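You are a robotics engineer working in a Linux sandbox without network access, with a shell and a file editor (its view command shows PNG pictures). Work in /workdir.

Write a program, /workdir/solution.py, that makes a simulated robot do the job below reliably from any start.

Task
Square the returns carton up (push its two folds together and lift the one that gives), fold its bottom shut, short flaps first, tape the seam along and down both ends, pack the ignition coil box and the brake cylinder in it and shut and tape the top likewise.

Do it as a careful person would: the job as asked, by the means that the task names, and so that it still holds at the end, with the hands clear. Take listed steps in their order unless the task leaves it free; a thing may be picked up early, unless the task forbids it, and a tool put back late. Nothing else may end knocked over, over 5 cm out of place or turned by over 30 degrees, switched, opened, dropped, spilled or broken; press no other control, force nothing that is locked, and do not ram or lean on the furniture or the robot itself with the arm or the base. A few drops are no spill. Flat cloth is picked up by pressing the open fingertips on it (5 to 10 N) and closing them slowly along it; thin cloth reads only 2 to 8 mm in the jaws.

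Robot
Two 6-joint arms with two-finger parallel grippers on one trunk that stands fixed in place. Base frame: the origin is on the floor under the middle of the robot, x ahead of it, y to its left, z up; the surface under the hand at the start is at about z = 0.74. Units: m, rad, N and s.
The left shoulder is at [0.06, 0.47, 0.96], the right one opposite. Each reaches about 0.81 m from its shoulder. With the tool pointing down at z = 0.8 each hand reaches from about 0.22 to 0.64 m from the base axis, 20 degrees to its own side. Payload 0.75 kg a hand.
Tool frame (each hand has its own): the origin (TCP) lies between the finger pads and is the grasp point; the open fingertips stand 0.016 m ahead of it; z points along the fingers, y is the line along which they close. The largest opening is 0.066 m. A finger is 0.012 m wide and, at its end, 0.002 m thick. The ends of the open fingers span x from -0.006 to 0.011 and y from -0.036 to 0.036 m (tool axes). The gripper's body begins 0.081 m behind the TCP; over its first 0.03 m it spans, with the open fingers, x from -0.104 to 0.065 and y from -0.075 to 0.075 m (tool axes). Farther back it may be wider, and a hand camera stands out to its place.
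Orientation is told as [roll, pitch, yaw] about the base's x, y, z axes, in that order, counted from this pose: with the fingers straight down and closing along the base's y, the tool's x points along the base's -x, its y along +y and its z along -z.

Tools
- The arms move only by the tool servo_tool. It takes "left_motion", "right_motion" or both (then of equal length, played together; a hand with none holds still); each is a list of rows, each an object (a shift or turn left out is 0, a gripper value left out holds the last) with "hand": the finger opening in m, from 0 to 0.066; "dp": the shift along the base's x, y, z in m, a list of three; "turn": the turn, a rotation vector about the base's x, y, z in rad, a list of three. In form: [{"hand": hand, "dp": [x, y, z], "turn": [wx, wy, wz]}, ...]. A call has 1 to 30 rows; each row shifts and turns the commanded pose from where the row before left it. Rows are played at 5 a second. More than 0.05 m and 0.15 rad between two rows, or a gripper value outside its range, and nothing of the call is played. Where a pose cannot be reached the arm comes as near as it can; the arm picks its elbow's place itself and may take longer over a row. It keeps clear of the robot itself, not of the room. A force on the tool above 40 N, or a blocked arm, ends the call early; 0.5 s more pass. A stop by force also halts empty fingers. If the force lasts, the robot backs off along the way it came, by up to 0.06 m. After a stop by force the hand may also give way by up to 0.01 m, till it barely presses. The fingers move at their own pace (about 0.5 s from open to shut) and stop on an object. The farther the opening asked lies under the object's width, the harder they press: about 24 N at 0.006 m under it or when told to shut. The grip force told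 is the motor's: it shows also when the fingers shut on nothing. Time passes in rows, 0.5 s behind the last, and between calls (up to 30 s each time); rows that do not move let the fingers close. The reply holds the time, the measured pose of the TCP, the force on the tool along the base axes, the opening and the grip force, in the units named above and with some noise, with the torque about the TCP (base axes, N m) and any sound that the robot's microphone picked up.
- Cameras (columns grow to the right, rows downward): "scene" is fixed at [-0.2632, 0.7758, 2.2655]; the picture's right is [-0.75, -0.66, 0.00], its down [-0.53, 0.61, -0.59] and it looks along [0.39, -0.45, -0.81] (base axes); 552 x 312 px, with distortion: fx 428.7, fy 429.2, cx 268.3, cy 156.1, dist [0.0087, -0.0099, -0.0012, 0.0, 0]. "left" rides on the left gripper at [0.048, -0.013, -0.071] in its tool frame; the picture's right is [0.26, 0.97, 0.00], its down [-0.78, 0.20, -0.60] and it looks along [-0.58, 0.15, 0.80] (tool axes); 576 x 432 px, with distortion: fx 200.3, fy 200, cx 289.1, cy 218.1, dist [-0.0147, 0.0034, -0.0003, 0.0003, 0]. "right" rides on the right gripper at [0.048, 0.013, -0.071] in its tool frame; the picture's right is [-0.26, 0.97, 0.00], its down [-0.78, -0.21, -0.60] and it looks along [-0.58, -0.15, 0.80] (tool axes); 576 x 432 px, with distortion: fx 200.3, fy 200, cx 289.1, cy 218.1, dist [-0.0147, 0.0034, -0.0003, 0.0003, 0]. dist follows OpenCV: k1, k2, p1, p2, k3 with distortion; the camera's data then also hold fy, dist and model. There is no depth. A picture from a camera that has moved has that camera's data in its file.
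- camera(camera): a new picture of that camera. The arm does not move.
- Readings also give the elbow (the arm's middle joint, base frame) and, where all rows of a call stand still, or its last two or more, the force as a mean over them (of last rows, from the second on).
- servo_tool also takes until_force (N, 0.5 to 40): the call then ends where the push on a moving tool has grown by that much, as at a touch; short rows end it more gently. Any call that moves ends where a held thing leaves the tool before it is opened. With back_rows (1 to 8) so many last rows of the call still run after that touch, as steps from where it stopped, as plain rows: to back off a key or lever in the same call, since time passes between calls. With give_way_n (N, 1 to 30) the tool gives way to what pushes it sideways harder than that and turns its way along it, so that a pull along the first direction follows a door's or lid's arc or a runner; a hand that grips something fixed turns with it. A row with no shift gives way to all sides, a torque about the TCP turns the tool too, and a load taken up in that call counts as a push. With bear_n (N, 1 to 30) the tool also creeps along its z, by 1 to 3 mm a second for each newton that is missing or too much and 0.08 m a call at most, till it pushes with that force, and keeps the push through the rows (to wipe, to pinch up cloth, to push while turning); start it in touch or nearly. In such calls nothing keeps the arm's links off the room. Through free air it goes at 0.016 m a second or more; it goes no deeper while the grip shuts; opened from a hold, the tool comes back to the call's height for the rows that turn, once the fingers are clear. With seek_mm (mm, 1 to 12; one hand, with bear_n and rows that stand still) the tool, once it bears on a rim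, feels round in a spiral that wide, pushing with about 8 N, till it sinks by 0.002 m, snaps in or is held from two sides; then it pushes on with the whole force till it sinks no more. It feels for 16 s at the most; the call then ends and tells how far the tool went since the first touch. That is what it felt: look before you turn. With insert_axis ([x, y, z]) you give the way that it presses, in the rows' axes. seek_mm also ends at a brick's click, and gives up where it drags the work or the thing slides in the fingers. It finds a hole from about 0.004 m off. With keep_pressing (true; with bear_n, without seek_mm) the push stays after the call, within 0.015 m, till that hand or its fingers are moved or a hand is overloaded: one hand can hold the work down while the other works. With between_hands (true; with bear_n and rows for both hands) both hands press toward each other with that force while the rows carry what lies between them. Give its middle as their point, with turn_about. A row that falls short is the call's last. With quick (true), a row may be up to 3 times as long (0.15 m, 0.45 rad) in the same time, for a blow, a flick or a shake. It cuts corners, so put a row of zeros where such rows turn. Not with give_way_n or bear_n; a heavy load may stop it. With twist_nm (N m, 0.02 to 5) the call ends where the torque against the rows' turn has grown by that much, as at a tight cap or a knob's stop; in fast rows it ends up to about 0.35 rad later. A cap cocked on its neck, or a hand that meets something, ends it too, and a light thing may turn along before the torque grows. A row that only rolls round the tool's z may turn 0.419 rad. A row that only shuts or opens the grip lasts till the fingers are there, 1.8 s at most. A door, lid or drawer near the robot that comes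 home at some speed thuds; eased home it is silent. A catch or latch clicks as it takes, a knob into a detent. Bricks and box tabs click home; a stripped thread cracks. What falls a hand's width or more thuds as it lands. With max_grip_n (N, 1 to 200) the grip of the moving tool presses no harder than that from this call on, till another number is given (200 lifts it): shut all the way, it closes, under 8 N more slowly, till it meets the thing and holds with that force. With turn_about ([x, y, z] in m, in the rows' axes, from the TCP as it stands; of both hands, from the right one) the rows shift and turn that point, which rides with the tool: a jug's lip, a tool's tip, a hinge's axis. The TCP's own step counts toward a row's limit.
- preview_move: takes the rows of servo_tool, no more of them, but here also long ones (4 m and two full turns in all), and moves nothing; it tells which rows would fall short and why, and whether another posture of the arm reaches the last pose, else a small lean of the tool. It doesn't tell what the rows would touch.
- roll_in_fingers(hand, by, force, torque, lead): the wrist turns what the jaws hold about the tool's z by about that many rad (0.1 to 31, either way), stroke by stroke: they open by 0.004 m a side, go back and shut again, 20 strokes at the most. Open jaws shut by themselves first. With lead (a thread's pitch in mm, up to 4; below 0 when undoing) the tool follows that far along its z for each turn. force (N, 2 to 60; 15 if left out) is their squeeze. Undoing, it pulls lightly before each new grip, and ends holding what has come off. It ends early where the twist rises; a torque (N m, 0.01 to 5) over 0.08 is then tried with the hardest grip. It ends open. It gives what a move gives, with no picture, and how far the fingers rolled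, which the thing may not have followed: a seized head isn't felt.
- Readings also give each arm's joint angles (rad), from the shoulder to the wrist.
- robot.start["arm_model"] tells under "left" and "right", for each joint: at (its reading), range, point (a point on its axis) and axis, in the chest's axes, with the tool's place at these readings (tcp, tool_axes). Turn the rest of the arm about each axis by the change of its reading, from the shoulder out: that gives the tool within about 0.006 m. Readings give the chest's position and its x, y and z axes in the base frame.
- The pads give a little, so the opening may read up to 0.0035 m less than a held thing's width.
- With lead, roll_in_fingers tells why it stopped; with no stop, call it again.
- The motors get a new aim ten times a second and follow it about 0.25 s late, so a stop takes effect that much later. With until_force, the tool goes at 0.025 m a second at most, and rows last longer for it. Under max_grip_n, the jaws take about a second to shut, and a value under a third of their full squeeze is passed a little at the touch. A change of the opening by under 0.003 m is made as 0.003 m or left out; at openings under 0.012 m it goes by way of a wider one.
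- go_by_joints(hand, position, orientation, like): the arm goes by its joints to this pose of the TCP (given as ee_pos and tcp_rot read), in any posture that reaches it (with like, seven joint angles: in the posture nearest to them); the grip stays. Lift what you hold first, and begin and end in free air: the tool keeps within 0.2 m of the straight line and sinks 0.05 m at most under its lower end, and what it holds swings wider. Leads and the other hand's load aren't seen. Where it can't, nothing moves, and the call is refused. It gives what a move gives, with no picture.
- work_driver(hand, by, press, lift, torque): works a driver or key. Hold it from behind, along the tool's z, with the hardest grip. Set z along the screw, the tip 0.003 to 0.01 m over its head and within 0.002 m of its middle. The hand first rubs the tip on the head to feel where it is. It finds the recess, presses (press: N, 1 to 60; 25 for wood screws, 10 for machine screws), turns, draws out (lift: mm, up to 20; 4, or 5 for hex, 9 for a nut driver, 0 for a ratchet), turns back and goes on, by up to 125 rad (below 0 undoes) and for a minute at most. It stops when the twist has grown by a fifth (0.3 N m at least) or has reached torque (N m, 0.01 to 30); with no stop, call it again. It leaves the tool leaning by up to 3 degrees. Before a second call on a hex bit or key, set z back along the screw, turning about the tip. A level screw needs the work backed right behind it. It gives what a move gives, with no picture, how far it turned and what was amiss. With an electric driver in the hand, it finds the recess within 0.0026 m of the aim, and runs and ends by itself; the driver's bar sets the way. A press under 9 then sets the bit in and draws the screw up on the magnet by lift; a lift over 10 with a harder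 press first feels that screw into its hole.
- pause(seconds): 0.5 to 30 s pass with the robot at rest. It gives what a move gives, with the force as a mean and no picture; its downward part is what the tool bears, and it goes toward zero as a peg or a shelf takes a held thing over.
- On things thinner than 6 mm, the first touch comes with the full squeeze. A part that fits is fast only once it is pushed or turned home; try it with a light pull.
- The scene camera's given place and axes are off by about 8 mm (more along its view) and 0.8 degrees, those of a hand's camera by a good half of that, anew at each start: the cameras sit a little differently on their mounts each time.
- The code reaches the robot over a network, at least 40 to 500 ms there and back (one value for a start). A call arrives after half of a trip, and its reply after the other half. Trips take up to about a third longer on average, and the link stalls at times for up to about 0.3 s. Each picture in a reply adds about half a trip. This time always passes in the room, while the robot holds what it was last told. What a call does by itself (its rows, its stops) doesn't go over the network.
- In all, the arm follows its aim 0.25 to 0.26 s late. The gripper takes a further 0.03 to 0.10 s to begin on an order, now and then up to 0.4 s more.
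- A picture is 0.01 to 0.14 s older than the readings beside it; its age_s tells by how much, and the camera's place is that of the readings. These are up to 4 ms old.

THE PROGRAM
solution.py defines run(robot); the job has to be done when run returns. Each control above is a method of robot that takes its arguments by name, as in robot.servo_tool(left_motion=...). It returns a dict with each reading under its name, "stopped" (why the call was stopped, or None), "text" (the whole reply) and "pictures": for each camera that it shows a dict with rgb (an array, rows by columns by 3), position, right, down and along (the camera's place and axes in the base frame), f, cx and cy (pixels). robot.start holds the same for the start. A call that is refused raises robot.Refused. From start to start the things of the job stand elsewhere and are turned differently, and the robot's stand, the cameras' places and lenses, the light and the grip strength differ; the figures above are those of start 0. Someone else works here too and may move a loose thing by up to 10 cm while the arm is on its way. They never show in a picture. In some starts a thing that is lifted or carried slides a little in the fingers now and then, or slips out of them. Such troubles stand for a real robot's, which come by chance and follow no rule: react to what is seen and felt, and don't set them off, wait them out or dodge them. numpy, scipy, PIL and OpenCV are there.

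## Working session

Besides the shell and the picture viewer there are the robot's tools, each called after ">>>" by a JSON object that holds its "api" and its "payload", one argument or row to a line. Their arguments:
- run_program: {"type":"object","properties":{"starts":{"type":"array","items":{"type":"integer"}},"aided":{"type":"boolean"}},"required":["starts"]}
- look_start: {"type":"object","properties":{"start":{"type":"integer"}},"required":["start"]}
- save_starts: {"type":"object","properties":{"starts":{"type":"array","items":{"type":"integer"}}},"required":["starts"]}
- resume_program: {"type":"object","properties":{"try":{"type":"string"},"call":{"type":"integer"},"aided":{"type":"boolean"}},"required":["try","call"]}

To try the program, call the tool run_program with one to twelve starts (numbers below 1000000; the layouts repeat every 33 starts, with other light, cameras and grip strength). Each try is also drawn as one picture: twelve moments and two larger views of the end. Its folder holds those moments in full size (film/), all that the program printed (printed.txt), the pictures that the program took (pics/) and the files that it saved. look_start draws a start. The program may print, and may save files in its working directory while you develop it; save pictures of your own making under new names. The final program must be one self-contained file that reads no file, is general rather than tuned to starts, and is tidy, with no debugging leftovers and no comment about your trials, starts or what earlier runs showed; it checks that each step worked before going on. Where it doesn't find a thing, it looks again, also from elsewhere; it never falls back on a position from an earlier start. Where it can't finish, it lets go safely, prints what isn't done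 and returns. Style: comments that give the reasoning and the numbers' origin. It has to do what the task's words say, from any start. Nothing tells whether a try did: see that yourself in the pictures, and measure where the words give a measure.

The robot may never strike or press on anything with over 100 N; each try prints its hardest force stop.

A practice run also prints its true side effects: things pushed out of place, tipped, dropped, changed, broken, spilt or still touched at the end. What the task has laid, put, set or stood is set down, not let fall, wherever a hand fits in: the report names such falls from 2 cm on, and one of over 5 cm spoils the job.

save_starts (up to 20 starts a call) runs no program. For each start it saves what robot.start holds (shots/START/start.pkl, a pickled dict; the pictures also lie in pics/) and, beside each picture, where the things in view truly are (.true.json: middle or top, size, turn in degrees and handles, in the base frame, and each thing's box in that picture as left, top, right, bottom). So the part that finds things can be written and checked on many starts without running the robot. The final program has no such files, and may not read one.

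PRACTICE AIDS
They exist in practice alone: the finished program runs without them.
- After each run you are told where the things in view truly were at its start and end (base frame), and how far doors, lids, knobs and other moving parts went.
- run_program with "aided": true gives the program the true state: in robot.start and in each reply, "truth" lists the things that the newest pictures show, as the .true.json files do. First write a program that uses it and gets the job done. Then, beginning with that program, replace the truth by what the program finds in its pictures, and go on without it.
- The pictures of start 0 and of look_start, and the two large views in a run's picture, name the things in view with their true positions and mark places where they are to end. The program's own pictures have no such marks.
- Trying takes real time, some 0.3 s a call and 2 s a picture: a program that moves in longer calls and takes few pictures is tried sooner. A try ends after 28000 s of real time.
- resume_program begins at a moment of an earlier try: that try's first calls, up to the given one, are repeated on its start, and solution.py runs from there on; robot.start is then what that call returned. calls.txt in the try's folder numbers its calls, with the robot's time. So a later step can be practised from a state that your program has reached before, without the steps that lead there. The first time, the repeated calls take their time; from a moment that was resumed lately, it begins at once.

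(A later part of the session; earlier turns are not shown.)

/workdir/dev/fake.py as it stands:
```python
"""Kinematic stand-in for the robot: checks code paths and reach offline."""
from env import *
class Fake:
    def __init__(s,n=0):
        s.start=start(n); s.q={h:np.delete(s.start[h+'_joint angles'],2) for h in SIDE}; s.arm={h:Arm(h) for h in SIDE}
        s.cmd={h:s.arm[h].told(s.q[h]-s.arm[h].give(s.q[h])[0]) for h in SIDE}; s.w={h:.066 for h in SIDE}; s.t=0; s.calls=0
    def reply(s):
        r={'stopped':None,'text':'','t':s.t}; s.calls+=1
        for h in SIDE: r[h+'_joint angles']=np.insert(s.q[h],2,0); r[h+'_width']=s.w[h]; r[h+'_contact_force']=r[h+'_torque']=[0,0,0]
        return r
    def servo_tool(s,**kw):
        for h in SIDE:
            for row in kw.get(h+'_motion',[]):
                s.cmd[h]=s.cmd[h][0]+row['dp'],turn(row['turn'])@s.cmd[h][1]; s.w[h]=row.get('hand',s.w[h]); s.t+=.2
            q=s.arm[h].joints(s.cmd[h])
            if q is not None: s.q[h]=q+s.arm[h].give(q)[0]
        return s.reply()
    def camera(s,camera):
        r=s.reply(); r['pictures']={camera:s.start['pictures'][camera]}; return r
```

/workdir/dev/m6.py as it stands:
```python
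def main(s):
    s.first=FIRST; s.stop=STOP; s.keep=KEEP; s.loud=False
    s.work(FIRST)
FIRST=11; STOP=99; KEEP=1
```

```bash
cd /workdir; cat src/p8_parts.py
```

```text
# ---------------------------------------------------------------------------------------------- the two parts

# The height of the middle, how far beyond it the fingertips go, how far the hand may lean across the part, the
# opening, the part's width and the grip. 12 N bears the coil box and spares its thin card.
HOLDS = {'ignition coil box': (.028, 0, (0,), OPEN, .05, 12), 'brake cylinder': (.019, .002, (0, -10, 10, -20, 20), .05, .033, 20)}
FAR_EDGE = {'ignition coil box': (-.005, .025, .055), 'brake cylinder': (-.015, .008, .034)}  # beside the brake's nipple
WEIGHT = 4  # N, of either part
FLOOR = .006  # the carton's bottom is one or two boards thick


def above(way, height):
    """The pose on a way down (top, end) that is this high above its end."""
    return between(way[1], way[0], height / (way[0][0] - way[1][0])[2])


class Parts(Gun):

    def grasps(self, part):
        """Poses of the hand in the part's frame, each with a cost for being far from upright. A leaning hand stays a
        little higher, or its lower finger would catch the brake's foot."""
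        height, depth, leans, *_ = HOLDS[part.name]
        return [(1e-4 * abs(tilt) + 3e-5 * lean ** 2,
                 tip_at((Z * height, about(Z, half) @ about(X, lean)), Z * (7e-5 * abs(lean) - depth), about(Y, tilt) @ DOWN))
                for half in (0, 180) for tilt in (0, -15, 15, -30, 30, -45, 45, -58, 58) for lean in leans]

    def room_for(self, part, grasp, poses, room):
        """How much room the hand and the part have at these poses of the hand; below 0 if one is out of reach."""
        qs, body = [self.arm[LEFT].joints(pose) for pose in poses], outline_points(part.bounds)
        if any(q is None for q in qs):
            return -1
        points = np.vstack([p + body @ R.T for p, R in (chain(pose, inverse(grasp)) for pose in poses)])
        return min(*(self.gap(LEFT, q, HOLDS[part.name][3], room) for q in qs), box_distance(points, room).min())

    def strain(self, *poses):
        return max(self.arm[LEFT].strain(self.arm[LEFT].joints(pose), WEIGHT) for pose in poses)

    def way_down(self, part, spot, grasp, room):
        """The best straight way to this spot: how much room there is on it, a cost for stretch and strain, and its
        two ends; or None. Into the carton it begins above the flaps, which reach 0.19 m high."""
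        arm, inside, ways = self.arm[LEFT], self.in_carton(spot), []
        end = shifted(chain(on_table(*spot), grasp), Z * FLOOR * inside)
        if (q := arm.joints(end)) is None or self.gap(LEFT, q, HOLDS[part.name][3], stack([TABLE_TOP])) < 0:
            return None
        for rise in [V(0, y, .215) for y in (0, .03, .06)] if inside else [.04 * Z - .05 * end[1][:, 2]]:
            poses = [shifted(end, shift) for shift in np.linspace(rise, 0 * Z, 7 if inside else 3)]
            if (gap := self.room_for(part, grasp, poses, room)) > .002:
                cost = .4 * max(.02 - arm.spare(poses[0]), 0) + .15 * max(self.strain(*poses) - 1.33, 0)
                ways.append((min(gap, .018), cost, poses[0], end))
        return max(ways, key=lambda way: way[0] - way[1], default=None)

    def way_up(self, part, grasp, way, room):
        """The way down, drawn toward the shoulder till the arm has the strength to lift the part; or None."""
        inward = unit((self.arm[LEFT].shoulder - way[1][0]) * V(1, 1, 0))
        for length in np.arange(0, .15, .02):
            drawn = [shifted(pose, length * inward) for pose in way]
            if length and self.room_for(part, grasp, drawn, room) < .002:
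                return None
            if self.strain(*drawn) < (1.36 if length else 1.4):
                return drawn

    def plan(self, part, goals, later=()):
        """The ways down to the part, up with it and down to the best of the goals (cost, spot), all with one and the
        same grasp; or None. The last way also keeps clear of the boxes in later, so that the part can be fetched once
        they are there."""
        now, then, picks = stack(self.beside(part)), stack([*self.beside(part), *later]), []
        for cost, grasp in self.grasps(part):
            if (pick := self.way_down(part, part.spot, grasp, now)) and (lift := self.way_up(part, grasp, pick[2:], now)):
                picks.append((pick[0], cost + pick[1], grasp, pick[2:], lift))
        best, found = -1, None
        for (price, spot), (gap, cost, grasp, pick, lift) in itertools.product(sorted(goals, key=lambda goal: goal[0]), picks):
            if gap - cost - price > best and (place := self.way_down(part, spot, grasp, then)) and self.strain(*place[2:]) < 1.4:
                score = min(gap, place[0]) - cost - place[1] - price
                if score > best:
                    best, found = score, (grasp, pick, lift, place[2:], spot)
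        LOG('  plan', part.name, part.spot, found and '%s %.4f %s %s' % (found[4], best, np.round(found[0][1][:, 2], 2), V(*[self.strain(*w) for w in found[1:4]]).round(2)))
        return found

    def free_spots(self, part, keep_out):
        """Goals on the table, clear of the boxes in keep_out. Up to 0.53 m out an upright hand can take the part."""
        others = stack([box for name, box in self.things.items() if name != part.name] + [PLATFORM])
        goals = []
        for spot in itertools.product(np.arange(.26, .73, .02), np.arange(.08, .56, .02), range(0, 180, 30)):
            reach = norm(self.arm[LEFT].shoulder[:2] - spot[:2])
            if .28 < reach < .68:
                middle, axes, half = part.box(spot)
                points = outline_points((middle, axes, half))
                if (self.table.top[self.table.index(outline_points((middle, axes, half + .01)))].all()
                        and box_distance(points, keep_out).min() > 0 and box_distance(points, others).min() > .035):
                    goals.append((.1 * max(reach - .53, 0) + .02 * (.56 - spot[1]), V(*spot)))
        return goals

    def take_part(self, part, way):
        """Goes down the last 4 cm in short legs, so that a finger that meets the part does not press hard on it."""
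        *_, opening, width, force = HOLDS[part.name]
        self.park(RIGHT)
        self.travel(LEFT, way[0], opening)
        for height in np.linspace(.04, 0, 6):
            self.to({LEFT: above(way, height)}, .008, free=True)
            if height == .04:
                self.still_there(LEFT, part)
                self.settle([LEFT])
            elif self.lag(LEFT)[2] > .006:
                raise Trouble(f'a finger has met the {part.name}')
        for higher in (.003, 0):
            self.grip({LEFT: 0}, 8, max_grip_n=force)
            self.hold([LEFT], 1, max_grip_n=force)
            if not higher or self.width(LEFT) < width + .001:
                break
            self.grip({LEFT: opening}, max_grip_n=200)  # a finger has caught the brake's foot
            self.to({LEFT: backed(way[1], higher)}, free=True)
        if abs(self.width(LEFT) - width) > .008:
            self.grip({LEFT: opening}, max_grip_n=200)
            self.to({LEFT: way[0]}, .015, free=True)
            raise Trouble(f'the {part.name} is not between the fingers')

    def move_part(self, part, grasp, pick, lift, place, spot):
        self.take_part(part, pick)
        (p, R), (middle, _, half) = inverse(grasp), part.bounds
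        self.load[LEFT] = V(*[(*p + R @ (middle + X * x * half[0]), norm(half[1:])) for x in (-.6, 0, .6)])
        self.holding.add(LEFT)
        self.way_back = lift
        del self.things[part.name]
        self.by({LEFT: lift[1][0] - pick[1][0]}, .008)
        self.burden[LEFT] = WEIGHT * Z, p + R @ middle
        self.to({LEFT: lift[0]}, .012, free=True)
        self.set_down(place)
        part.spot = spot

    def set_down(self, way):
        self.travel(LEFT, way[0])
        self.to({LEFT: above(way, .02)}, .012, free=True)
        self.to({LEFT: shifted(way[1], Z * .014)}, .004, free=True)
        self.release(.03)
        self.to({LEFT: way[0]}, .015, free=True)

    def release(self, reach):
        """Lowers the part till it bears, which may be early if it has slid in the fingers. Where no touch is felt
        within reach, it has been sliding back up in them."""
        self.settle([LEFT])
        with contextlib.suppress(Trouble):
            self.touch([LEFT], reach=reach)
        self.let_go(LEFT)
        self.grip({LEFT: min(OPEN, self.width(LEFT) + .012)}, 4, max_grip_n=200)

    def retreat(self):
        """A part that is still in the hand goes back to where it was taken, or else straight down."""
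        super().retreat()
        with contextlib.suppress(Trouble):
            if LEFT in self.holding:
                self.set_down(self.way_back)
        with contextlib.suppress(Trouble):
            if LEFT in self.holding:
                self.release(self.aim[LEFT][0][2] - TABLE - .02)
                self.by({LEFT: Z * .06}, .015, free=True)

    def rake_nearer(self, part):
        """Far out the hand can take the part only by pointing along it, so one that lies crosswise is raked nearer.
        The slanted fingers hook over its far upper edge and press on it, so that it slides and does not tip."""
        p, R = part.pose()
        outward = unit((p - self.arm[LEFT].shoulder) * V(1, 1, 0))
        along, across = (R[:, i] * np.sign(R[:, i] @ outward) for i in (0, 1))
        edge = p + np.array([along, across, Z]).T @ FAR_EDGE[part.name]
        room, body = stack(self.beside(part)), outline_points(part.box())
        for length, askew, slope in itertools.product((.12, .08, .05), (0, 10, -10, 20, -20, 30, -30), range(50, 25, -5)):
            ahead = about(Z, askew) @ across
            axes = frame(ahead - Z * math.tan(rad(slope)), Z)
            hook, shifts = (edge + axes @ V(.008, 0, .003), axes), np.linspace(0 * Z, -length * ahead, 7)
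            if (ahead @ outward > .4 and all(self.arm[LEFT].spare(shifted(hook, shift)) > .006 for shift in shifts)
                    and all(self.gap(LEFT, self.arm[LEFT].joints(shifted(hook, shift)), 0, room) > 0
                            and box_distance(body + shift, room).min() > 0 for shift in shifts)):
                break
        else:
            raise Trouble(f'the {part.name} is out of reach')
        self.park(RIGHT)
        self.travel(LEFT, shifted(hook, Z * .04 - .04 * ahead), 0)
        self.still_there(LEFT, part)
        self.to({LEFT: shifted(hook, Z * .015)}, .008, free=True)
        self.to({LEFT: hook}, .003, push={LEFT: -6 * Z - 2 * ahead})
        self.by({LEFT: -length * ahead}, .006)
        self.by({LEFT: .01 * ahead + .05 * Z}, .01, free=True)
        part.spot = part.spot - V(*length * ahead[:2], 0)

    def move_aside(self, part, keep_out, later=()):
        plan = self.plan(part, self.free_spots(part, keep_out), later)
        if plan:
            self.move_part(part, *plan)
        else:
            self.rake_nearer(part)

    def see_packed(self, part):
        """Whether it lies in the carton; if so, it has its spot there."""
        seen, p = copy.copy(part), self.carton.pose()[0]
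        seen.rest, views = (FLOOR, 0, 0), [self.look(h, V(*p[:2], TABLE), 90 * SIDE[h], 80, .36) for h in (RIGHT, LEFT)]
        others = [box for name, box in self.things.items() if name != part.name]
        quality = seen.locate(views, V(*p[:2], 0), (.07, .1, 90), self.table, others)
        LOG('  see_packed', part.name, seen.spot, round(quality, 2))
        if quality > .3:
            part.spot, self.things[part.name] = seen.spot, seen.box()
        return quality > .3
```

```bash
cd /workdir; cat src/p9_job.py; cat dev/go.sh; cat dev/harness.py; cat dev/mk.py
```

```text
# ---------------------------------------------------------------------------------------------- the job

class Job(Parts):
    """Each step looks at its work and either finds it done (True) or does the next thing to it."""

    def persist(self, step, *arguments, tries=5):
        troubles = []
        for _ in range(tries):
            try:
                if step(*arguments):
                    return
            except Trouble as trouble:
                troubles.append(str(trouble))
                LOG('!! TROUBLE', step.__name__, trouble)
                self.retreat()
                if troubles.count(str(trouble)) == 3:
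                    break
        raise GiveUp(troubles[-1] if troubles else 'it does not come out right')

    def get_bearings(self, leans):
        self.find_flat_carton(next(leans))
        self.survey(self.calibrate())
        return True

    def middle_spot(self):
        """Where both arms reach all of the standing carton alike."""
        return V(max(.335, self.table.near_edge() + .08), 0, 0)

    def clear_table(self, part):
        """Gets the part out of the way of the flat carton and of the left hand, which takes the carton low down,
        and away from where the carton will stand with its flaps spread."""
        self.see_thing(LEFT, part, [PARTS_AREA])
        flats = [(*carton.pose(), V(.16, .235, .1)) for carton in (self.carton, Carton(*self.flat_spot()))]
        middle = self.middle_spot()
        lanes = [block((0, -1, 0), (middle[0] + x, y, 1)) for x, y in ((.115, .35), (.16, .13))]
        if box_distance(outline_points(part.box()), stack([*lanes, flats[1]])).min() > -.008:
            return True
        self.move_aside(part, stack([*lanes, *flats]), [(*on_table(*middle), V(.135, .135, .19))])

    def square_up(self, heights):
        fold = self.see_carton(*(self.carton.but(fold=angle) for angle in (2, 25, 48, 70, 88, 105))).state[4]
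        if fold > 80:
            return True
        spot = self.flat_spot()
        if fold > 45 or fold > 12 and self.stands_at(spot, .07):
            self.overfold()
        elif fold <= 12 and self.stands_at(spot, .018):
            self.carton.state[4] = 2
            self.open_flat(next(heights))
        else:
            self.drag_flat(spot)

    def stand_up(self, shut):
        """Stands the carton with an open end up. The bottom's flaps are those that faced the robot at the start."""
        spot = self.carton.state[[0, 1, 3]]
        c = self.see_carton(self.carton, *(Carton(*spot, False, 90, *ends) for ends in {(shut, 0), (0, shut)}))
        if c.standing and c.state[9:].max() < 45:
            return True
        self.carry(self.middle_spot(), -180 if c.standing else 90)

    def long_flaps(self, *angles):
        c = self.see_carton(self.carton, *(self.carton.but(long=angle) for angle in angles))
        return c.state[[9 + FAR, 9 + NEAR]]

    def crease_flaps(self):
        """Long flaps that stay upright have jammed on the short ones, which are then folded anew."""
        angles = self.long_flaps(-27, 0, 25, 40, 54)
        if angles.min() > 46:
            return True
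        if not self.stands_at(self.middle_spot(), .035):
            return self.carry(self.middle_spot())
        if angles.max() < 15:
            self.fold_short_flaps()
            if self.see_carton(self.carton, self.carton.but(short=0)).state[[9 + R_END, 9 + L_END]].min() < 75:
                return False
        self.fold_long_flaps()

    def spread_flaps(self):
        return self.long_flaps(0, -14, -27).max() < -16 or self.fold_long_flaps(-1)

    def pack(self, part, y, limit):
        """The parts lie crosswise near the middle, where the short flaps swing past them."""
        p, R = self.see_carton().pose()
        if self.see_packed(part):
            if abs((part.pose()[0] - p) @ R[:, 1]) + abs(part.pose()[1][:, 0] @ R[:, 1]) * part.bounds[2][0] < limit:
                return True
        else:
            self.see_thing(LEFT, part, [PARTS_AREA])
        plan = self.plan(part, [(0, V(*(p + R @ V(x, y, 0))[:2], self.carton.state[3])) for x in (-.013, .013)])
        if plan:
            self.move_part(part, *plan)
        elif self.in_carton(part.spot):
            return True
        else:
            self.move_aside(part, stack([(p, R, V(.17, .17, .2))]))

    def place_for_taping(self, spot):
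        now = self.see_carton().state[[0, 1, 3]]
        return self.stands_at(spot, .03) and self.reach_to_spare(now) > self.reach_to_spare(spot) / 2 or self.carry(spot)

    def ready_gun(self):
        """Brings the gun's pivot into the range in which the arm reaches and the jaws hold it stiffly."""
        if RIGHT not in self.holding:
            self.take_gun()
            self.tilt_gun()
        self.see_grasp()
        off = self.grasp[0] - PIVOT
        if off < 10 and self.reach_to_spare(self.carton.state[[0, 1, 3]], self.grasp) > 0:
            return True
        self.gun_aside()
        self.tilt = np.clip(self.tilt - off, 40, 70)
        self.tilt_gun()

    def lay_strip(self):
        if RIGHT in self.holding:
            self.gun_aside()
        shut = self.long_flaps(54, 90).min() > 80
        if self.reach_to_spare(self.carton.state[[0, 1, 3]]) < 0:
            return True
        if not self.ready_gun():
            return False
        if not shut:
            return self.tack()
        self.tape_seam()
        return True

    def return_gun(self):
        if RIGHT not in self.holding:
            self.see_gun()
            if self.gun_is_home():
                return True
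            self.take_gun()
            self.tilt_gun()
        self.park(LEFT)
        self.put_gun_back()

    def seal(self, strips):
        """Shuts and tapes the end that is up. A further strip is aimed a little to one side or the other, and after
        the second one a single point may stay unseen."""
        if RIGHT in self.holding:
            self.persist(self.return_gun)
        laid = next(strips)
        if self.carton.state[9:].min() > 80 and self.long_flaps(54, 90).min() > 80:
            if self.bare_points() <= (laid > 1):
                return True
        else:
            self.persist(self.crease_flaps, tries=6)
        self.aside = (0, -.005, .005)[laid % 3]
        self.persist(self.place_for_taping, self.taping_spot())
        self.persist(self.lay_strip, tries=12)
        with contextlib.suppress(GiveUp):  # a gun that has gone astray does not keep the carton from being finished
            self.persist(self.return_gun)

    def steps(self):
        """What is to be done, the step that does it, its arguments, and how often it may look and act."""
        return [('finding the things', self.get_bearings, [itertools.cycle((0, -15, 15))], 3),
                ('making room beside the carton', self.clear_table, [self.coil], 7),
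                ('making room beside the carton', self.clear_table, [self.brake], 7),
                ('squaring the carton', self.square_up, [itertools.cycle((.0084, .0074, .0094))], 12),
                ('standing it bottom up', self.stand_up, [0], 4),
                ('shutting and taping the bottom', self.seal, [itertools.count()], 5),
                ('turning it upright', self.stand_up, [90], 5),
                ('spreading the top flaps', self.spread_flaps, [], 4),
                ('packing the brake cylinder', self.pack, [self.brake, -.04, .056], 8),
                ('packing the ignition coil box', self.pack, [self.coil, .015, .023], 8),
                ('shutting and taping the top', self.seal, [itertools.count()], 5),
                ('putting the tape gun back', self.return_gun, [], 4)]

    def work(self, first=0):
        steps = self.steps()
        for i, (name, step, arguments, tries) in list(enumerate(steps))[first:]:
            self.stage(i, name)
            try:
                self.persist(step, *arguments, tries=tries)
            except GiveUp as trouble:
                print(f'Stopped, since {trouble}. Not done:', ', '.join(dict.fromkeys(entry[0] for entry in steps[i:])))
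                break
        self.stage(len(steps), 'end')
        with contextlib.suppress(Trouble):
            if RIGHT in self.holding:
                self.put_gun_back()
            self.park(*SIDE)
#!/bin/bash
# go.sh first stop [run:start mark|call] : builds the whole job from stage 'first' (resumed from that run's mark) to stage 'stop'
cd /workdir/dev; (cat m5.py; echo "FIRST=$1; STOP=$2; KEEP=${KEEP:-1}") > m6.py
python3 mk.py m6.py "${@:3}"

# ======================= development only
import pickle, base64, traceback, time, zlib
np.set_printoptions(suppress=True,precision=4,linewidth=250)
_log=open('log.txt','w'); _n=[0]; _loud=open('loud.txt','w')
def LOG(*a):
    for f in (_log,_loud): f.write(' '.join(str(x) for x in a)+'\n'); f.flush()
def mm(v): return ','.join('%d'%round(1000*x) for x in v)
def TRACE(views,scene,points,edges,miss):
    boxes,poses=scene; _n[0]+=1
    for i,view in enumerate(views[:3]):
        im=view.rgb[:,:,::-1].copy(); k,n,uv,w,free=edges[i]; m=view.pixels(located(boxes,points,k),poses[i])
        for j in range(len(k)):
            cv2.circle(im,tuple(int(round(t)) for t in m[j]),1,((0,255,0) if free[j] else (255,255,0)) if w[j]>0 and abs(miss[i][j])<1.5 else (0,0,255) if free[j] else (255,0,255),-1)
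        cv2.imwrite('fit%03d_%d.jpg'%(DEV[0].n,i),im)
DEV=[None,None]; RAW=[]
def SAVE(name,im): cv2.imwrite('%s%03d.jpg'%(name,DEV[0].n),im)
class Dev(Job):
    loud=False; raw=False; hp=None
    def call(s,tool,**kw):
        r=super().call(tool,**kw); s.n+=1; s.note(r); DEV[1]=r
        x=[l for l in r['text'].split('\n') if l and not l.startswith(('taken','left_','right_','chest','t: ','truth','stops so far')) and (s.raw or 'joints allow' not in l)]
        hp=[l for l in x if l.startswith('hardest press')]
        if hp==s.hp: x=[l for l in x if l not in hp]
        elif hp: s.hp=hp
        if x and all(l.startswith('heard') and 'thud' not in l and 'crack' not in l for l in x): _loud.write('      '+x[0]+'\n')
        elif x: LOG('  NOTE #%d'%s.n,[l.replace('; the commanded pose is now the measured one','').replace(' (the readings are from after the stop)','')[:200] for l in x],*(['w',mm([s.width(h) for h in SIDE])] if r.get('stopped') else []))
        return r
    def play(s,paths,*a,**k):
        try: super().play(paths,*a,**k)
        finally:
            by=[x.name for x in traceback.extract_stack()[:-1] if x.name not in('play','through','to','by','hold','grip','press','w','persist')][-2:]
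            o='#%d %s'%(s.n,'>'.join(by))
            for h in [h for h in SIDE if h in paths]: o+=' %s(%s) e%s F%s w%.0f'%(h[0].upper(),mm(s.pose(h)[0]),mm(s.lag(h)),mm(V(*s.reply[h+'_contact_force'])/1000),s.width(h)*1000)
            if RIGHT in s.holding and RIGHT in paths: o+=s.guntext()
            elif LEFT in s.holding or 'move_part' in by or 'rake_nearer' in by: o+=''.join(' %s(%s)y%d'%(n[0],mm(s.T[n]['centre']),s.T[n]['yaw']) for n in ('ignition coil box','brake cylinder') if n in s.seen)
            else: o+=s.real()
            _loud.write(o+'\n'); _loud.flush()
    def note(s,r):
        t=r.get('truth') or []; s.seen=[x['name'].replace('returns carton ','') for x in t]; s.T.update(zip(s.seen,t))
    def real(s):
        T=s.T; o=''
        if 'left wall' in s.seen and 'right wall' in s.seen:
            a,b=(V(*T[n]['centre']) for n in ('left wall','right wall')); o+=' c(%s) y%.1f'%(mm((a+b)/2),(np.degrees(math.atan2(*(a-b)[1::-1])))%180-90)
        else:
            for n in ('left wall','right wall','back wall'):
                if n in s.seen: o+=' %s(%s)'%(n[0],mm(T[n]['centre'])); break
        for n in ['left wall','right wall','back wall']:
            if n in s.seen: o+=' W%g'%round(T[n]['now'] if n!='back wall' else 180-T[n]['now'],1); break
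        for e in ['bottom','top']:
            o+=' '+e[0]+':'+','.join('%s%d'%(w[0],round(T[w+' '+e+' flap']['now'])) for w in ['left','right','front','back'] if w+' '+e+' flap' in s.seen)
        return o
    def tell(s,hands=(),tag=''):
        o='#%d t%.0f %s'%(s.n,s.reply['t'],tag)
        for h in hands: o+=' %s(%s) e%s F%s w%.0f'%(h[0].upper(),mm(s.pose(h)[0]),mm(s.lag(h)),mm(V(*s.reply[h+'_contact_force'])/1000),s.width(h)*1000)
        LOG(o+s.real())
    def dump(s,v):
        d={k:x for k,x in v.__dict__.items() if k not in('red','yellow','light','card')}; d['T']={k:s.T[k] for k in s.seen}; d['rgb']=cv2.imencode('.png',v.rgb)[1]; d['carton']=s.carton and (s.carton.standing,s.carton.state.copy()); d['things']=dict(s.things); d['by']=[x.name for x in traceback.extract_stack()[-6:-2]]; d['tool']={h:s.pose(h) for h in SIDE}; d['width']={h:s.width(h) for h in SIDE}
        pickle.dump(d,open('view%03d.pkl'%s.n,'wb')); return v
    keep=False
    def picture(s,c):
        v=super().picture(c)
        return s.dump(v) if s.keep else v
    def gunpose(s):
        if 'red tape gun' not in s.seen: return None
        g=s.T['red tape gun']; p,R=s.pose(RIGHT); c=V(*g['centre']); h=V(*g['handles'][0])
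        e=unit(c-h); n=unit(np.cross(e,R[:,1])); gx=turn(-n*.1808)@e; return h,np.column_stack([gx,np.cross(n,gx),n])
    def guntext(s):
        g=s.gunpose()
        if g is None: return ' unseen'
        p,R=chain(inverse(s.pose(RIGHT)),g); o=R.T@(.014*Z-p); r=chain(g,(ROLLER,np.eye(3))); r=chain(inverse(s.top()),r); a=-r[1][:,0]
        return ' p%.1f s%.1f tip %s w%.1f roller %s th%.0f'%(np.degrees(math.atan2(R[0,0],R[2,0])),np.degrees(math.asin(R[1,0])),mm(o),1000*s.width(RIGHT),mm(r[0]),np.degrees(math.atan2(a[2],-a[1])))
    def guntell(s,tag=''): LOG('   gun',tag,s.guntext())
    def model(s,tag=''):
        c=s.carton; LOG('   model',tag,'c(%s) y%.1f W%.1f'%(mm(c.pose()[0]),*c.state[3:5]),np.round(c.state[5:]).astype(int),'| true'+s.real())
    stop=99
    def persist(s,step,*a,**k):
        def w(*a):
            if s.n>s.n0: s.mark(step.__name__)
            return step(*a)
        w.__name__=step.__name__; return super().persist(w,*a,**k)
    def stage(s,i,name):
        LOG('=====',i,name); s.now=i
        if i>=s.stop: s.mark('end'); raise SystemExit
    def mark(s,name):
        if 't' not in DEV[1]: s.call('pause',seconds=.5)
        d={k:v for k,v in s.__dict__.items() if k not in('robot','reply','views','gun','coil','brake','table','way_back')}; d['spots']={k:getattr(s,k).spot for k in ('gun','coil','brake')}; d['cells']=s.table and np.int8([s.table.cells,s.table.top])
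        d['arm']={h:a.error for h,a in s.arm.items()}; d['carton']=s.carton and s.carton.__dict__
        pickle.dump(d,open('mark_%s_%d.pkl'%(name,s.n),'wb')); LOG('-',name,'#%d'%s.n,'t%.0f'%s.reply['t'])
def start_picture(robot): return dict(rgb=np.zeros((8,8,3),np.uint8),position=Z,right=X,down=Y,along=Z,f=1,cx=0,cy=0)
def run(robot):
    s=DEV[0]=Dev(robot); s.n=0; s.T={}; s.note(robot.start)
    if STATE:
        d=pickle.loads(zlib.decompress(base64.b64decode(STATE[min(STATE,key=lambda t:abs(t-robot.start['t']))])))
        for h,e in d.pop('arm').items(): s.arm[h].error=e
        c=d.pop('carton')
        for k,v in d.pop('spots',{}).items(): getattr(s,k).spot=v
        if c: s.carton=Carton(0,0,0); s.carton.__dict__.update(c)
        cells=d.pop('cells',None)
        if cells is not None: s.table=TableMap.__new__(TableMap); s.table.cells,s.table.top=cells[0],cells[1]>0; s.table.points=V(.1,-1.05,TABLE)+.005*np.stack([*np.indices((180,330)),np.zeros((180,330))],-1)
        s.__dict__.update(d)
    s.n0=s.n
    try: main(s)
    except SystemExit: pass
    except Exception: LOG('\n'.join(l for l in traceback.format_exc().split('\n') if '^' not in l and '~~' not in l)[-500:]); s.tell(SIDE)
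"""mk.py main.py [run:start mark]...  -> solution.py ; several marks are told apart by the robot's time"""
import sys,glob,base64,zlib,py_compile,re
s=''.join(open(f).read() for f in sorted(glob.glob('/workdir/src/p[0-9]*.py')))+open('/workdir/dev/harness.py').read()+open('/workdir/dev/'+sys.argv[1]).read()
st={}
for a,b in zip(sys.argv[2::2],sys.argv[3::2]):
    r=a.split(':'); f=sorted(glob.glob('/workdir/runs/%03d_start%s/mark_%s.pkl'%(int(r[0]),r[1] if len(r)>1 else '*',('*_%s' if b.isdigit() else '%s_*')%b)))[0]
    n=f.split('_')[-1][:-4]; t=int(re.search(r'^- \w+ #%s t(\d+)'%n,open(f.rsplit('/',1)[0]+'/log.txt').read(),re.M)[1])
    st[t]=base64.b64encode(zlib.compress(open(f,'rb').read())).decode(); print('resume',f.split('/')[3],n,'t',t)
open('/workdir/solution.py','w').write(s+'\nSTATE=%r\n'%st); py_compile.compile('/workdir/solution.py',doraise=True)
```

```bash
cd /workdir/dev; ./go.sh 0 99; cat dry.py; cat plan.py; cat rec.py; (time python3 dry.py 400) 2>&1 | grep -E 'TROUBLE|Error|calls|Stopped|real'
```

```text
"""dry.py: runs solution.py against the kinematic stand-in"""
import os,sys,tempfile,pickle,numpy as np
os.chdir(tempfile.mkdtemp()); G={}; exec(compile(open('/workdir/solution.py').read(),'solution.py','exec'),G)
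src=open('/workdir/dev/fake.py').read().replace('from env import *','').replace('LOG=print','')
G['start']=lambda n: pickle.load(open('/workdir/shots/%d/start.pkl'%n,'rb')); exec(src,G)
f=G['Fake'](0)
if G['STATE']:
    import zlib,base64; d=pickle.loads(zlib.decompress(base64.b64decode(G['STATE']))); f.q=dict(d['q']); f.cmd=dict(d['sent']); f.start=dict(f.reply(),pictures=f.start['pictures'])
G['Carton'].search=lambda *a,**k:1000; G['Carton'].fit=lambda *a,**k:(200,0)
def _loc(s,v,near,span,*a,**k):
    if s.spot is None: s.spot=np.array({'tape gun':(.478,-.64,0),'ignition coil box':(.461,.373,14),'brake cylinder':(.409,.245,80)}[s.name],float)
    return 1
G['Thing'].locate=_loc
G['track']=lambda views,scene,guess,spread,reaches:(guess,[np.ones(50,bool)]*len(views))
G['Hands'].touch=lambda *a,**k:None
G['TableMap'].leaflet=lambda s:np.array([.62,-.15,0])
def _see(s,*o):
    hands=[h for h in G['SIDE'] if h not in s.holding]; t=s.carton.pose()[0]+G['Z']*.04
    for h,az in [(h,180-50*G['SIDE'][h]) for h in hands]+[('left',75)]*(len(hands)==1): s.look(h,t,az,46,.34)
    s.park(*hands); return s.carton
G['Tube'].see_carton=_see; G['Workplace'].still_there=lambda *a:None
G['Match'].best=lambda s,solids,x,*a:(x,1); G['Match'].covered=lambda *a:np.ones(500)
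_tg=G['Gun'].bare_points; G['Gun'].bare_points=lambda s:_tg(s)*0
G['Parts'].see_packed=lambda s,p:[s.look(h,np.r_[s.carton.pose()[0][:2],.74],90*G['SIDE'][h],80,.36) for h in ('right','left')] and s.in_carton(p.spot)
def _tm(s,v,*a):
    s.points=np.array([.1,-1.05,.74])+.005*np.stack([*np.indices((180,330)),np.zeros((180,330))],-1); s.top=(s.points[...,1]<.43)&(s.points[...,0]>.17); s.cells=s.top*1
G['TableMap'].__init__=_tm
_r=G['Gun'].roll; G['Gun'].roll=lambda s,rows,until=None:_r(s,rows,until) or until=='rip'
_w=G['Hands'].width
G['Hands'].width=lambda s,h:_w(s,h) or {'take_gun':.022,'move_part':.05 if 'part' in sys._getframe(1).f_locals and sys._getframe(1).f_locals['part'] is s.coil else .033}.get(sys._getframe(1).f_code.co_name,0)
_l=G['Hands'].lag
G['Hands'].lag=lambda s,h:_l(s,h)*(sys._getframe(1).f_code.co_name!='carry')
G['run'](f); L=open('log.txt').read().split('\n'); print('\n'.join(L[-int(sys.argv[1]) if len(sys.argv)>1 else -8:]),f.calls,'calls')
"""offline check of the part planner on the 33 layouts"""
from fake import *
import builtins
def LOG(*a): pass
Parts.plan.__globals__["LOG"]=lambda *a:None
def table(left,near=.17):
    t=TableMap.__new__(TableMap); t.points=V(.1,-1.05,TABLE)+.005*np.stack([*np.indices((180,330)),np.zeros((180,330))],-1); t.top=(t.points[...,1]<left-.015)&(t.points[...,0]>near); return t
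def setup(n):
    T=truth(n); s=Job(Fake(n)); s.touch=lambda *a,**k:None; s.still_there=lambda *a,**k:None; s.model=lambda *a:None
    for t in (s.coil,s.brake): t.spot=V(*T[t.name]['centre'][:2],T[t.name]['yaw']); s.things[t.name]=t.box()
    L=T.get('carton leaflet',dict(centre=(.7,-.2),yaw=-90)); yaw=L['yaw']+90; s.things.update(leaflet_boxes((*(V(*L['centre'][:2])-.097*heading(yaw,0)[:2]),yaw)))
    s.gun.spot=V(.45,-.62,10); s.things[s.gun.name]=s.gun.box()
    c=T.get('returns carton',dict(centre=(.36,-.1),yaw=-90)); yaw=c['yaw']+90; s.carton=Carton(*(V(*c['centre'][:2])-.085*heading(yaw+90,0)[:2]),yaw)
    s.table=table(json.load(open('edges.json'))[str(n)],.28 if n in(11,14,23) else .17)
    return s
if __name__=='__main__':
  for n in (list(map(int,sys.argv[1:])) or range(33)):
    try: s=setup(n)
    except KeyError as e: print(n,'no truth',e); continue
    t0=time.time(); o='%2d'%n; s.see_thing=lambda *a,**k:None
    def mv(part,grasp,pick,lift,place,spot):
        global o; o+=" %s%d,%d~%.2f>(%.2f %.2f)"%(part.name[0],np.degrees(np.arcsin(abs(grasp[1][0,2]))),np.degrees(np.arctan(abs(grasp[1][1,2]/grasp[1][2,2])))+.5,s.arm[LEFT].strain(s.arm[LEFT].joints(pick[1]),4),*spot[:2]); part.spot=spot; s.things[part.name]=part.box()
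    def sw(part):
        global o; o+=' SWING'+part.name[0]; Parts.rake_nearer(s,part); s.things[part.name]=part.box()
    s.move_part=mv; s.rake_nearer=sw; s.park(*SIDE)
    try:
        for p in (s.coil,s.brake):
            for i in range(3):
                if s.clear_table(p): break
        s.carton=Carton(*s.middle_spot(),True,90,90,0).but(long=-27); s.see_carton=lambda *a:s.carton; s.see_packed=lambda p:s.in_carton(p.spot); o+=' ||'
        for p,y in ((s.brake,-.043),(s.coil,.014)):
            for i in range(4):
                if s.pack(p,y,.05): break
    except Trouble as e: o+=' TROUBLE %s'%e
    print(o,'%.0fs'%(time.time()-t0))
"""rebuilds a Job from a mark, on the kinematic stand-in"""
from fake import *
def job(run,st,n):
    d=pickle.load(open(glob.glob('/workdir/runs/%03d_start%d/mark_*_%d.pkl'%(run,st,n))[0],'rb'))
    f=Fake(0); f.q=dict(d['q']); f.cmd=dict(d['sent']); f.start=dict(f.reply(),pictures=f.start['pictures']); s=Job(f)
    for h,e in d.pop('arm').items(): s.arm[h].error=e
    c=d.pop('carton')
    for k,v in d.pop('spots',{}).items(): getattr(s,k).spot=v
    if c: s.carton=Carton(0,0,0); s.carton.__dict__.update(c)
    cells=d.pop('cells',None)
    if cells is not None: s.table=TableMap.__new__(TableMap); s.table.cells,s.table.top=cells[0],cells[1]>0; s.table.points=V(.1,-1.05,TABLE)+.005*np.stack([*np.indices((180,330)),np.zeros((180,330))],-1)
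    s.__dict__.update(d); s.touch=lambda *a,**k:None; s.still_there=lambda *a,**k:None; s.model=s.tell=s.guntell=lambda *a:None
    return s
def Jf(arm,q):
    p,R=arm.told(q); J=np.zeros((6,6))
    for i in range(6):
        p2,R2=arm.told(q+1e-5*np.eye(6)[i]); J[:,i]=np.r_[p2-p,turn_between(R,R2)]/1e-5
    return np.linalg.inv(J.T)[:3]
if __name__=='__main__':
    s=job(98,5,440); p,R=s.carton.pose(); part=s.brake; part.spot=V(.6592,.2402,-1.25)
    plan=s.plan(part,[(0,V(*(p+R@V(x,-.04,0))[:2],s.carton.state[3])) for x in (-.013,.013)])
    s.width=lambda h:.031; pl=s.play
    def play(paths,*a,**k):
        if LEFT in s.holding and sys._getframe(1).f_code.co_name=='travel':
            arm=s.arm[LEFT]; q0=s.q[LEFT]
            for i,ps in enumerate(paths[LEFT]):
                q=arm.joints(ps); tau=np.sign(q-q0)*arm.give(q)[1]*arm.STIFFNESS
                print(i+1,np.round(ps[0],3),np.round(q,2),np.round(q-q0,2),'%.3f'%arm.spare(ps),np.round(norm(Jf(arm,q)@tau)),np.round(norm(Jf(arm,q)@(q-q0)*5),1)); q0=q
        return pl(paths,*a,**k)
    s.play=play; s.move_part(part,*plan)
Stopped, since the ignition coil box is not between the fingers. Not done: making room beside the carton, squaring the carton, standing it bottom up, shutting and taping the bottom, turning it upright, spreading the top flaps, packing the brake cylinder, packing the ignition coil box, shutting and taping the top, putting the tape gun back
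!! TROUBLE clear_table the ignition coil box is not between the fingers
!! TROUBLE clear_table the ignition coil box is not between the fingers
!! TROUBLE clear_table the ignition coil box is not between the fingers
 135 calls
real	0m8.649s
```

```bash
cd /workdir; cat src/p5_tube.py
```

```text
# ---------------------------------------------------------------------------------------------- the carton's tube

def tip_at(origin, point, R):
    """The tool's pose with the end of its fingers at this point and these axes, both told in a thing's frame."""
    p, F = origin
    return backed((p + F @ point, F @ R), TIP)


def end_holds(middle, yaw, turned=0, lean=0, out=0., up=Z):
    """Both hands' poses on the carton's end walls. Their cameras point away from 'up', which turns with it, but for
    10 degrees that keep the wrists off their stops."""
    origin = middle, about(Z, yaw) @ about(Y, turned)
    return {h: tip_at(origin, .022 * up + Y * side * (LONG / 2 + BOARD + out),
                      about(Y, 10) @ about(X, side * lean) @ frame(-Y * side, -up)) for h, side in SIDE.items()}


class Tube(Workplace):

    def see_carton(self, *options):
        """Keeps the option that best fits two pictures, or more from elsewhere if it does not fit well."""
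        hands = [h for h in SIDE if h not in self.holding]
        target, views = self.carton.pose()[0] + Z * .04, []
        for turned, elevation, distance, span in ((50, 46, .34, (.05, .05, 0)), (95, 38, .36, (.1, .1, 20)),
                                                  (15, 65, .45, (.2, .2, 60))):
            ways = [(h, 180 - turned * SIDE[h]) for h in hands] + [(LEFT, 125 - turned)] * (len(hands) == 1)
            views += [self.look(h, target, azimuth, elevation, distance) for h, azimuth in ways]
            match, tried = Match(views, [cardboard], 4, DECK * (not self.carton.standing)), copy.deepcopy(options or [self.carton])
            scores = [option.search(match, span) for option in tried]
            fits = [(*tried[i].fit(views), i) for i in np.argsort(scores)[-3:] if scores[i] >= max(scores) - 300]
            hits, misses, i = max(fits, key=lambda fit: fit[0] - fit[1])
            best = tried[i]
            LOG('  see_carton', round(hits / (hits + misses + 1e-6), 2), hits, [int(f[0] - f[1]) for f in fits])
            if hits > max(40, 1.5 * misses):
                self.carton = best
                self.model()
                self.park(*hands)
                return best
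        raise Trouble('the carton is not found')

    def stands_at(self, spot, within):
        """A degree of yaw counts as 2 mm."""
        return norm((self.carton.state[[0, 1, 3]] - spot) * V(1, 1, .002)) < within

    def in_carton(self, spot):
        p, R = self.carton.pose()
        return self.carton.standing and (abs((spot[:2] - p[:2]) @ R[:2, :2]) < V(SHORT, LONG) / 2).all()

    def flat_spot(self):
        """Where to square the carton: 0.345 m ahead lets its flaps rise clear of the deck, and 0.175 m to the
        right leaves the left side of the table to the parts. It is shifted where the leaflet or the gun is near."""
        room, plate = stack([PLATFORM, self.things['leaflet'], self.things[self.gun.name]]), self.things['plate']
        beside = stack([(*plate[:2], plate[2] + V(-.01, 0, .1)), self.things[self.gun.name]])
        outline = V(*itertools.product((-.136, .136), np.linspace(-.205, .205, 11), [0]))
        rising = V((-.136, -.205, .06), (-.136, .27, .06))  # the flaps' corners where they swing past the deck

        def score(spot):
            p, R = on_table(*spot)
            gaps = [box_distance(p + outline @ R.T, beside).min(), box_distance(p + rising @ R.T, room).min()]
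            for h, side in SIDE.items():
                q = self.arm[h].joints(tip_at((p, R), Y * side * .217, frame(heading(-90 * side, -50), -X)))
                gaps.append(-1 if q is None else self.gap(h, q, 0, room))
            return min(*gaps, .02) - norm((spot - V(.345, -.175, 0)) * V(.2, .05, .0003))

        spots = itertools.product((.335, .34, .345), np.arange(-.235, .01, .02), range(-12, 13, 2))
        return max(map(np.array, spots), key=score)

    def drag_way(self, h, y, goal):
        """The poses of open fingertips over the flat carton, this far from its middle, here and at the goal. They
        keep as near its centre line as the deck and the reach allow; None where they do not."""
        gap = self.clearance(h, OPEN, carton=False)
        for ahead, lean in itertools.product((0, .04, -.04, .08, -.08), (0, 15)):
            way = []
            for spot in (self.carton.state[[0, 1, 3]], goal):
                point = chain(on_table(*spot), (V(ahead, y, .014), DOWN))[0]
                outward = unit((point - self.arm[h].shoulder) * V(1, 1, 0))
                way.append(backed((point, about(np.cross(outward, Z), lean) @ frame(-Z, -outward)), TIP))
            if all(self.arm[h].spare(pose) > .01 and gap(self.arm[h].joints(pose)) > .012
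                   for pose in (*way, shifted(way[0], Z * .05))):
                return way

    def drag_flat(self, goal):
        """Slides the flat carton under the fingertips, which grip it better than the table does (0.55 times the
        load). Only two hands can turn it; where the left one does not reach, the right one brings it nearer."""
        ways = {h: self.drag_way(h, .16 * side, goal) for h, side in SIDE.items()}
        if None in ways.values():
            goal = np.r_[goal[:2], self.carton.state[3]]
            ways = {RIGHT: self.drag_way(RIGHT, 0, goal)}
        if None in ways.values():
            raise Trouble('the flat carton cannot be reached')
        for h, (start, _) in ways.items():
            self.travel(h, shifted(start, Z * (.045 + SHORT * math.sin(rad(self.carton.state[4])))), OPEN)
        self.to({h: shifted(start, Z * .006) for h, (start, _) in ways.items()}, .008)
        self.touch(ways, reach=.02)
        self.press({h: 5 * unit(end[0] - start[0]) - 10 * Z for h, (start, end) in ways.items()})
        self.to({h: (V(*end[0][:2], self.aim[h][0][2]), end[1]) for h, (_, end) in ways.items()}, .01)
        self.press({h: -3 * Z for h in ways})
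        self.by({h: Z * .1 for h in ways}, .015, free=True)
        self.carton.state[[0, 1, 3]] = goal

    def folds(self):
        """A frame on the table at the lying carton's left fold, and where in it the right fold is at an angle."""
        p, R = self.carton.pose()
        origin = V(*p[:2], TABLE) + R @ Y * (LONG + SHORT * math.cos(rad(self.carton.state[4]))) / 2, R
        return origin, lambda angle: V(0, -LONG - SHORT * math.cos(rad(angle)), BOARD + SHORT * math.sin(rad(angle)))

    def set_fold(self, origin, angle):
        self.carton.state[:2] = (origin[0] - origin[1] @ Y * (LONG + SHORT * math.cos(rad(angle))) / 2)[:2]
        self.carton.state[4] = angle

    def fingertips_down(self, origin, places, slope=50):
        """Sets shut fingertips on the table just outside these places; gives their poses moved in to the places."""
        poses = {h: tip_at(origin, place, frame(heading(-90 * SIDE[h], -slope), -X)) for h, place in places.items()}
        out = {h: SIDE[h] * origin[1][:, 1] for h in places}
        for h in places:
            self.travel(h, shifted(poses[h], .012 * out[h] + .04 * Z), 0)
        self.to({h: shifted(poses[h], .008 * out[h] + .006 * Z) for h in places}, .006)
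        self.touch(places)
        return {h: (V(*poses[h][0][:2], self.aim[h][0][2]), poses[h][1]) for h in places}

    def open_flat(self, height=.0084, force=22):
        """Pushes the two folds together and lifts the right one, which gives. The push has a lever of only
        3.5 mm on the creases, so it must go into the lower board on the left and the upper one on the right."""
        origin, fold = self.folds()
        R = origin[1]
        poses = self.fingertips_down(origin, {LEFT: Y * .003, RIGHT: Y * (fold(2)[1] - .003)})

        def lifted(angle):
            return shifted(poses[RIGHT], Z * height + R @ (fold(angle) - fold(2)))

        self.to({LEFT: shifted(poses[LEFT], R @ V(0, .004, .001)), RIGHT: shifted(lifted(2), -.004 * R[:, 1])}, .003,
                free=True)
        self.settle([RIGHT])
        for angle, push in ((2, 3), (2, 10), (3, force), (12, force), (25, .6 * force), (40, 6), (55, 4), (70, 3), (85, 3)):
            self.to({LEFT: poses[LEFT], RIGHT: lifted(angle)}, .006, push={h: -push * SIDE[h] * R[:, 1] for h in SIDE})
        self.hold([RIGHT], 20)
        self.through({RIGHT: [shifted(lifted(a), -.004 * Z) for a in (70, 55, 40, 28)]}, .008, push={RIGHT: 0 * Z})
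        self.by({h: R @ V(0, .04 * SIDE[h], .01) for h in SIDE}, .01, free=True)
        self.by({h: Z * .08 for h in SIDE}, free=True)
        self.set_fold(origin, 25)

    def overfold(self):
        """The creases spring back by about 45 degrees, so the tube is folded on to its stop at 135. The right
        hand's open jaws straddle the right fold. Up to upright the lower fingertip pushes the wall. Then the left
        hand has to make way, and only the table's friction (0.55 times the load) bears the creases. So the upper
        fingertip presses on the top and drags it, while the lower one swings clear: together they would wedge."""
        origin, fold = self.folds()
        R, start = origin[1], self.carton.state[4]

        def straddle(angle, back=0., up=0.):
            slope = np.interp(angle, (90, 96, 135), (45, 60, 82))
            middle = fold(angle) + V(0, .043, BOARD + up) - OPEN / 2 * heading(90, 90 - slope)
            return backed(tip_at(origin, middle, frame(heading(90, -slope), -X)), back)

        stop = self.fingertips_down(origin, {LEFT: Y * .005}, 44)[LEFT]
        self.to({LEFT: shifted(stop, Z * .001)}, .003)
        self.travel(RIGHT, straddle(start, .07), OPEN)
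        self.to({RIGHT: straddle(start, .01)}, .01, free=True)
        self.through({RIGHT: [straddle(a, .002, .006) for a in np.linspace(start, 90, 7)]}, .008, push={RIGHT: 4 * R[:, 1]})
        self.to({RIGHT: straddle(90)}, .002, push={RIGHT: 5 * R[:, 1] - 8 * Z})
        self.to({RIGHT: straddle(96)}, .004, push={RIGHT: 4 * R[:, 1] - 17 * Z})
        self.hold([RIGHT], 15)
        self.by({LEFT: R @ Y * .015}, .003)
        self.through({LEFT: [shifted(self.aim[LEFT], R @ V(0, y, z)) for y, z in ((.03, .03), (.13, .14))]}, .02, free=True)
        self.through({RIGHT: [straddle(a) for a in (105, 115, 125, 135)]}, .006, push={RIGHT: 3 * R[:, 1] - 14 * Z})
        self.hold([RIGHT], 25)
        self.through({RIGHT: [straddle(a) for a in (125, 115, 105, 97)]}, .006, push={RIGHT: -3 * Z})
        self.to({RIGHT: straddle(88, .01)}, .004, free=True)
        self.to({RIGHT: straddle(88, .08)}, .015, free=True)
        self.set_fold(origin, 88)

    def carry(self, spot, angle=0):
        """Takes the carton between both hands by its end walls, turns it by the angle about its long axis (at 90
        the side that faces the robot goes up) and stands it on the spot. The left hand is open and the right one shut,
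        since three points always bear where four may not; the left fingertips lie 66 mm apart, so their friction
        turns the carton. Near the table the hands lean, by less than the 15 degrees up to which the tips grip."""
        c = self.carton
        p, flip = c.pose()[0], abs(angle) == 180
        new = Carton(*spot, True, c.state[4], *c.state[5:].reshape(2, 4)[::-1 if angle else 1])
        goal, hands = new.pose()[0], functools.partial(end_holds, up=-Z if flip else Z)

        def squeeze(yaw):
            return {h: -12 * side * heading(yaw + 90, 0) for h, side in SIDE.items()}

        yaw, high = c.state[3], TABLE + .2 if angle else p[2] + .006
        lean = (20, -12) if flip else (12, 0) if angle else (12, 12)
        for h, pose in hands(p + Z * .01, yaw, 0, lean[0], .04).items():
            self.travel(h, pose, OPEN * (h == LEFT))
        self.to(hands(p - Z * .005, yaw, 0, lean[0], .008), .01, free=True)
        self.to(hands(p, yaw, 0, lean[0]), .002, push=squeeze(yaw))
        if (self.lag(RIGHT) - self.lag(LEFT)) @ heading(yaw + 90, 0) > .018:
            raise Trouble('the carton is not between the hands')
        self.to(hands(V(*p[:2], high), yaw, 0, 0 if angle else 12), .012)
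        for share in np.linspace(0, 1, 4)[1:]:
            now = yaw + share * (spot[2] - yaw)
            self.to(hands(V(*(p + share * (goal - p))[:2], high), now, share * angle, 0 if angle else 12), .015,
                    push=squeeze(now))
        self.to(hands(goal + Z * (.015 if angle else .005), spot[2], angle, lean[1]), .01)
        self.to(hands(goal - Z * .004, spot[2], angle, lean[1]), .003)
        self.to(hands(goal, spot[2], angle, lean[1], .01), .003, free=True)
        self.to(hands(goal + Z * .02, spot[2], angle, lean[1], .05), .015, free=True)
        self.carton = new
```

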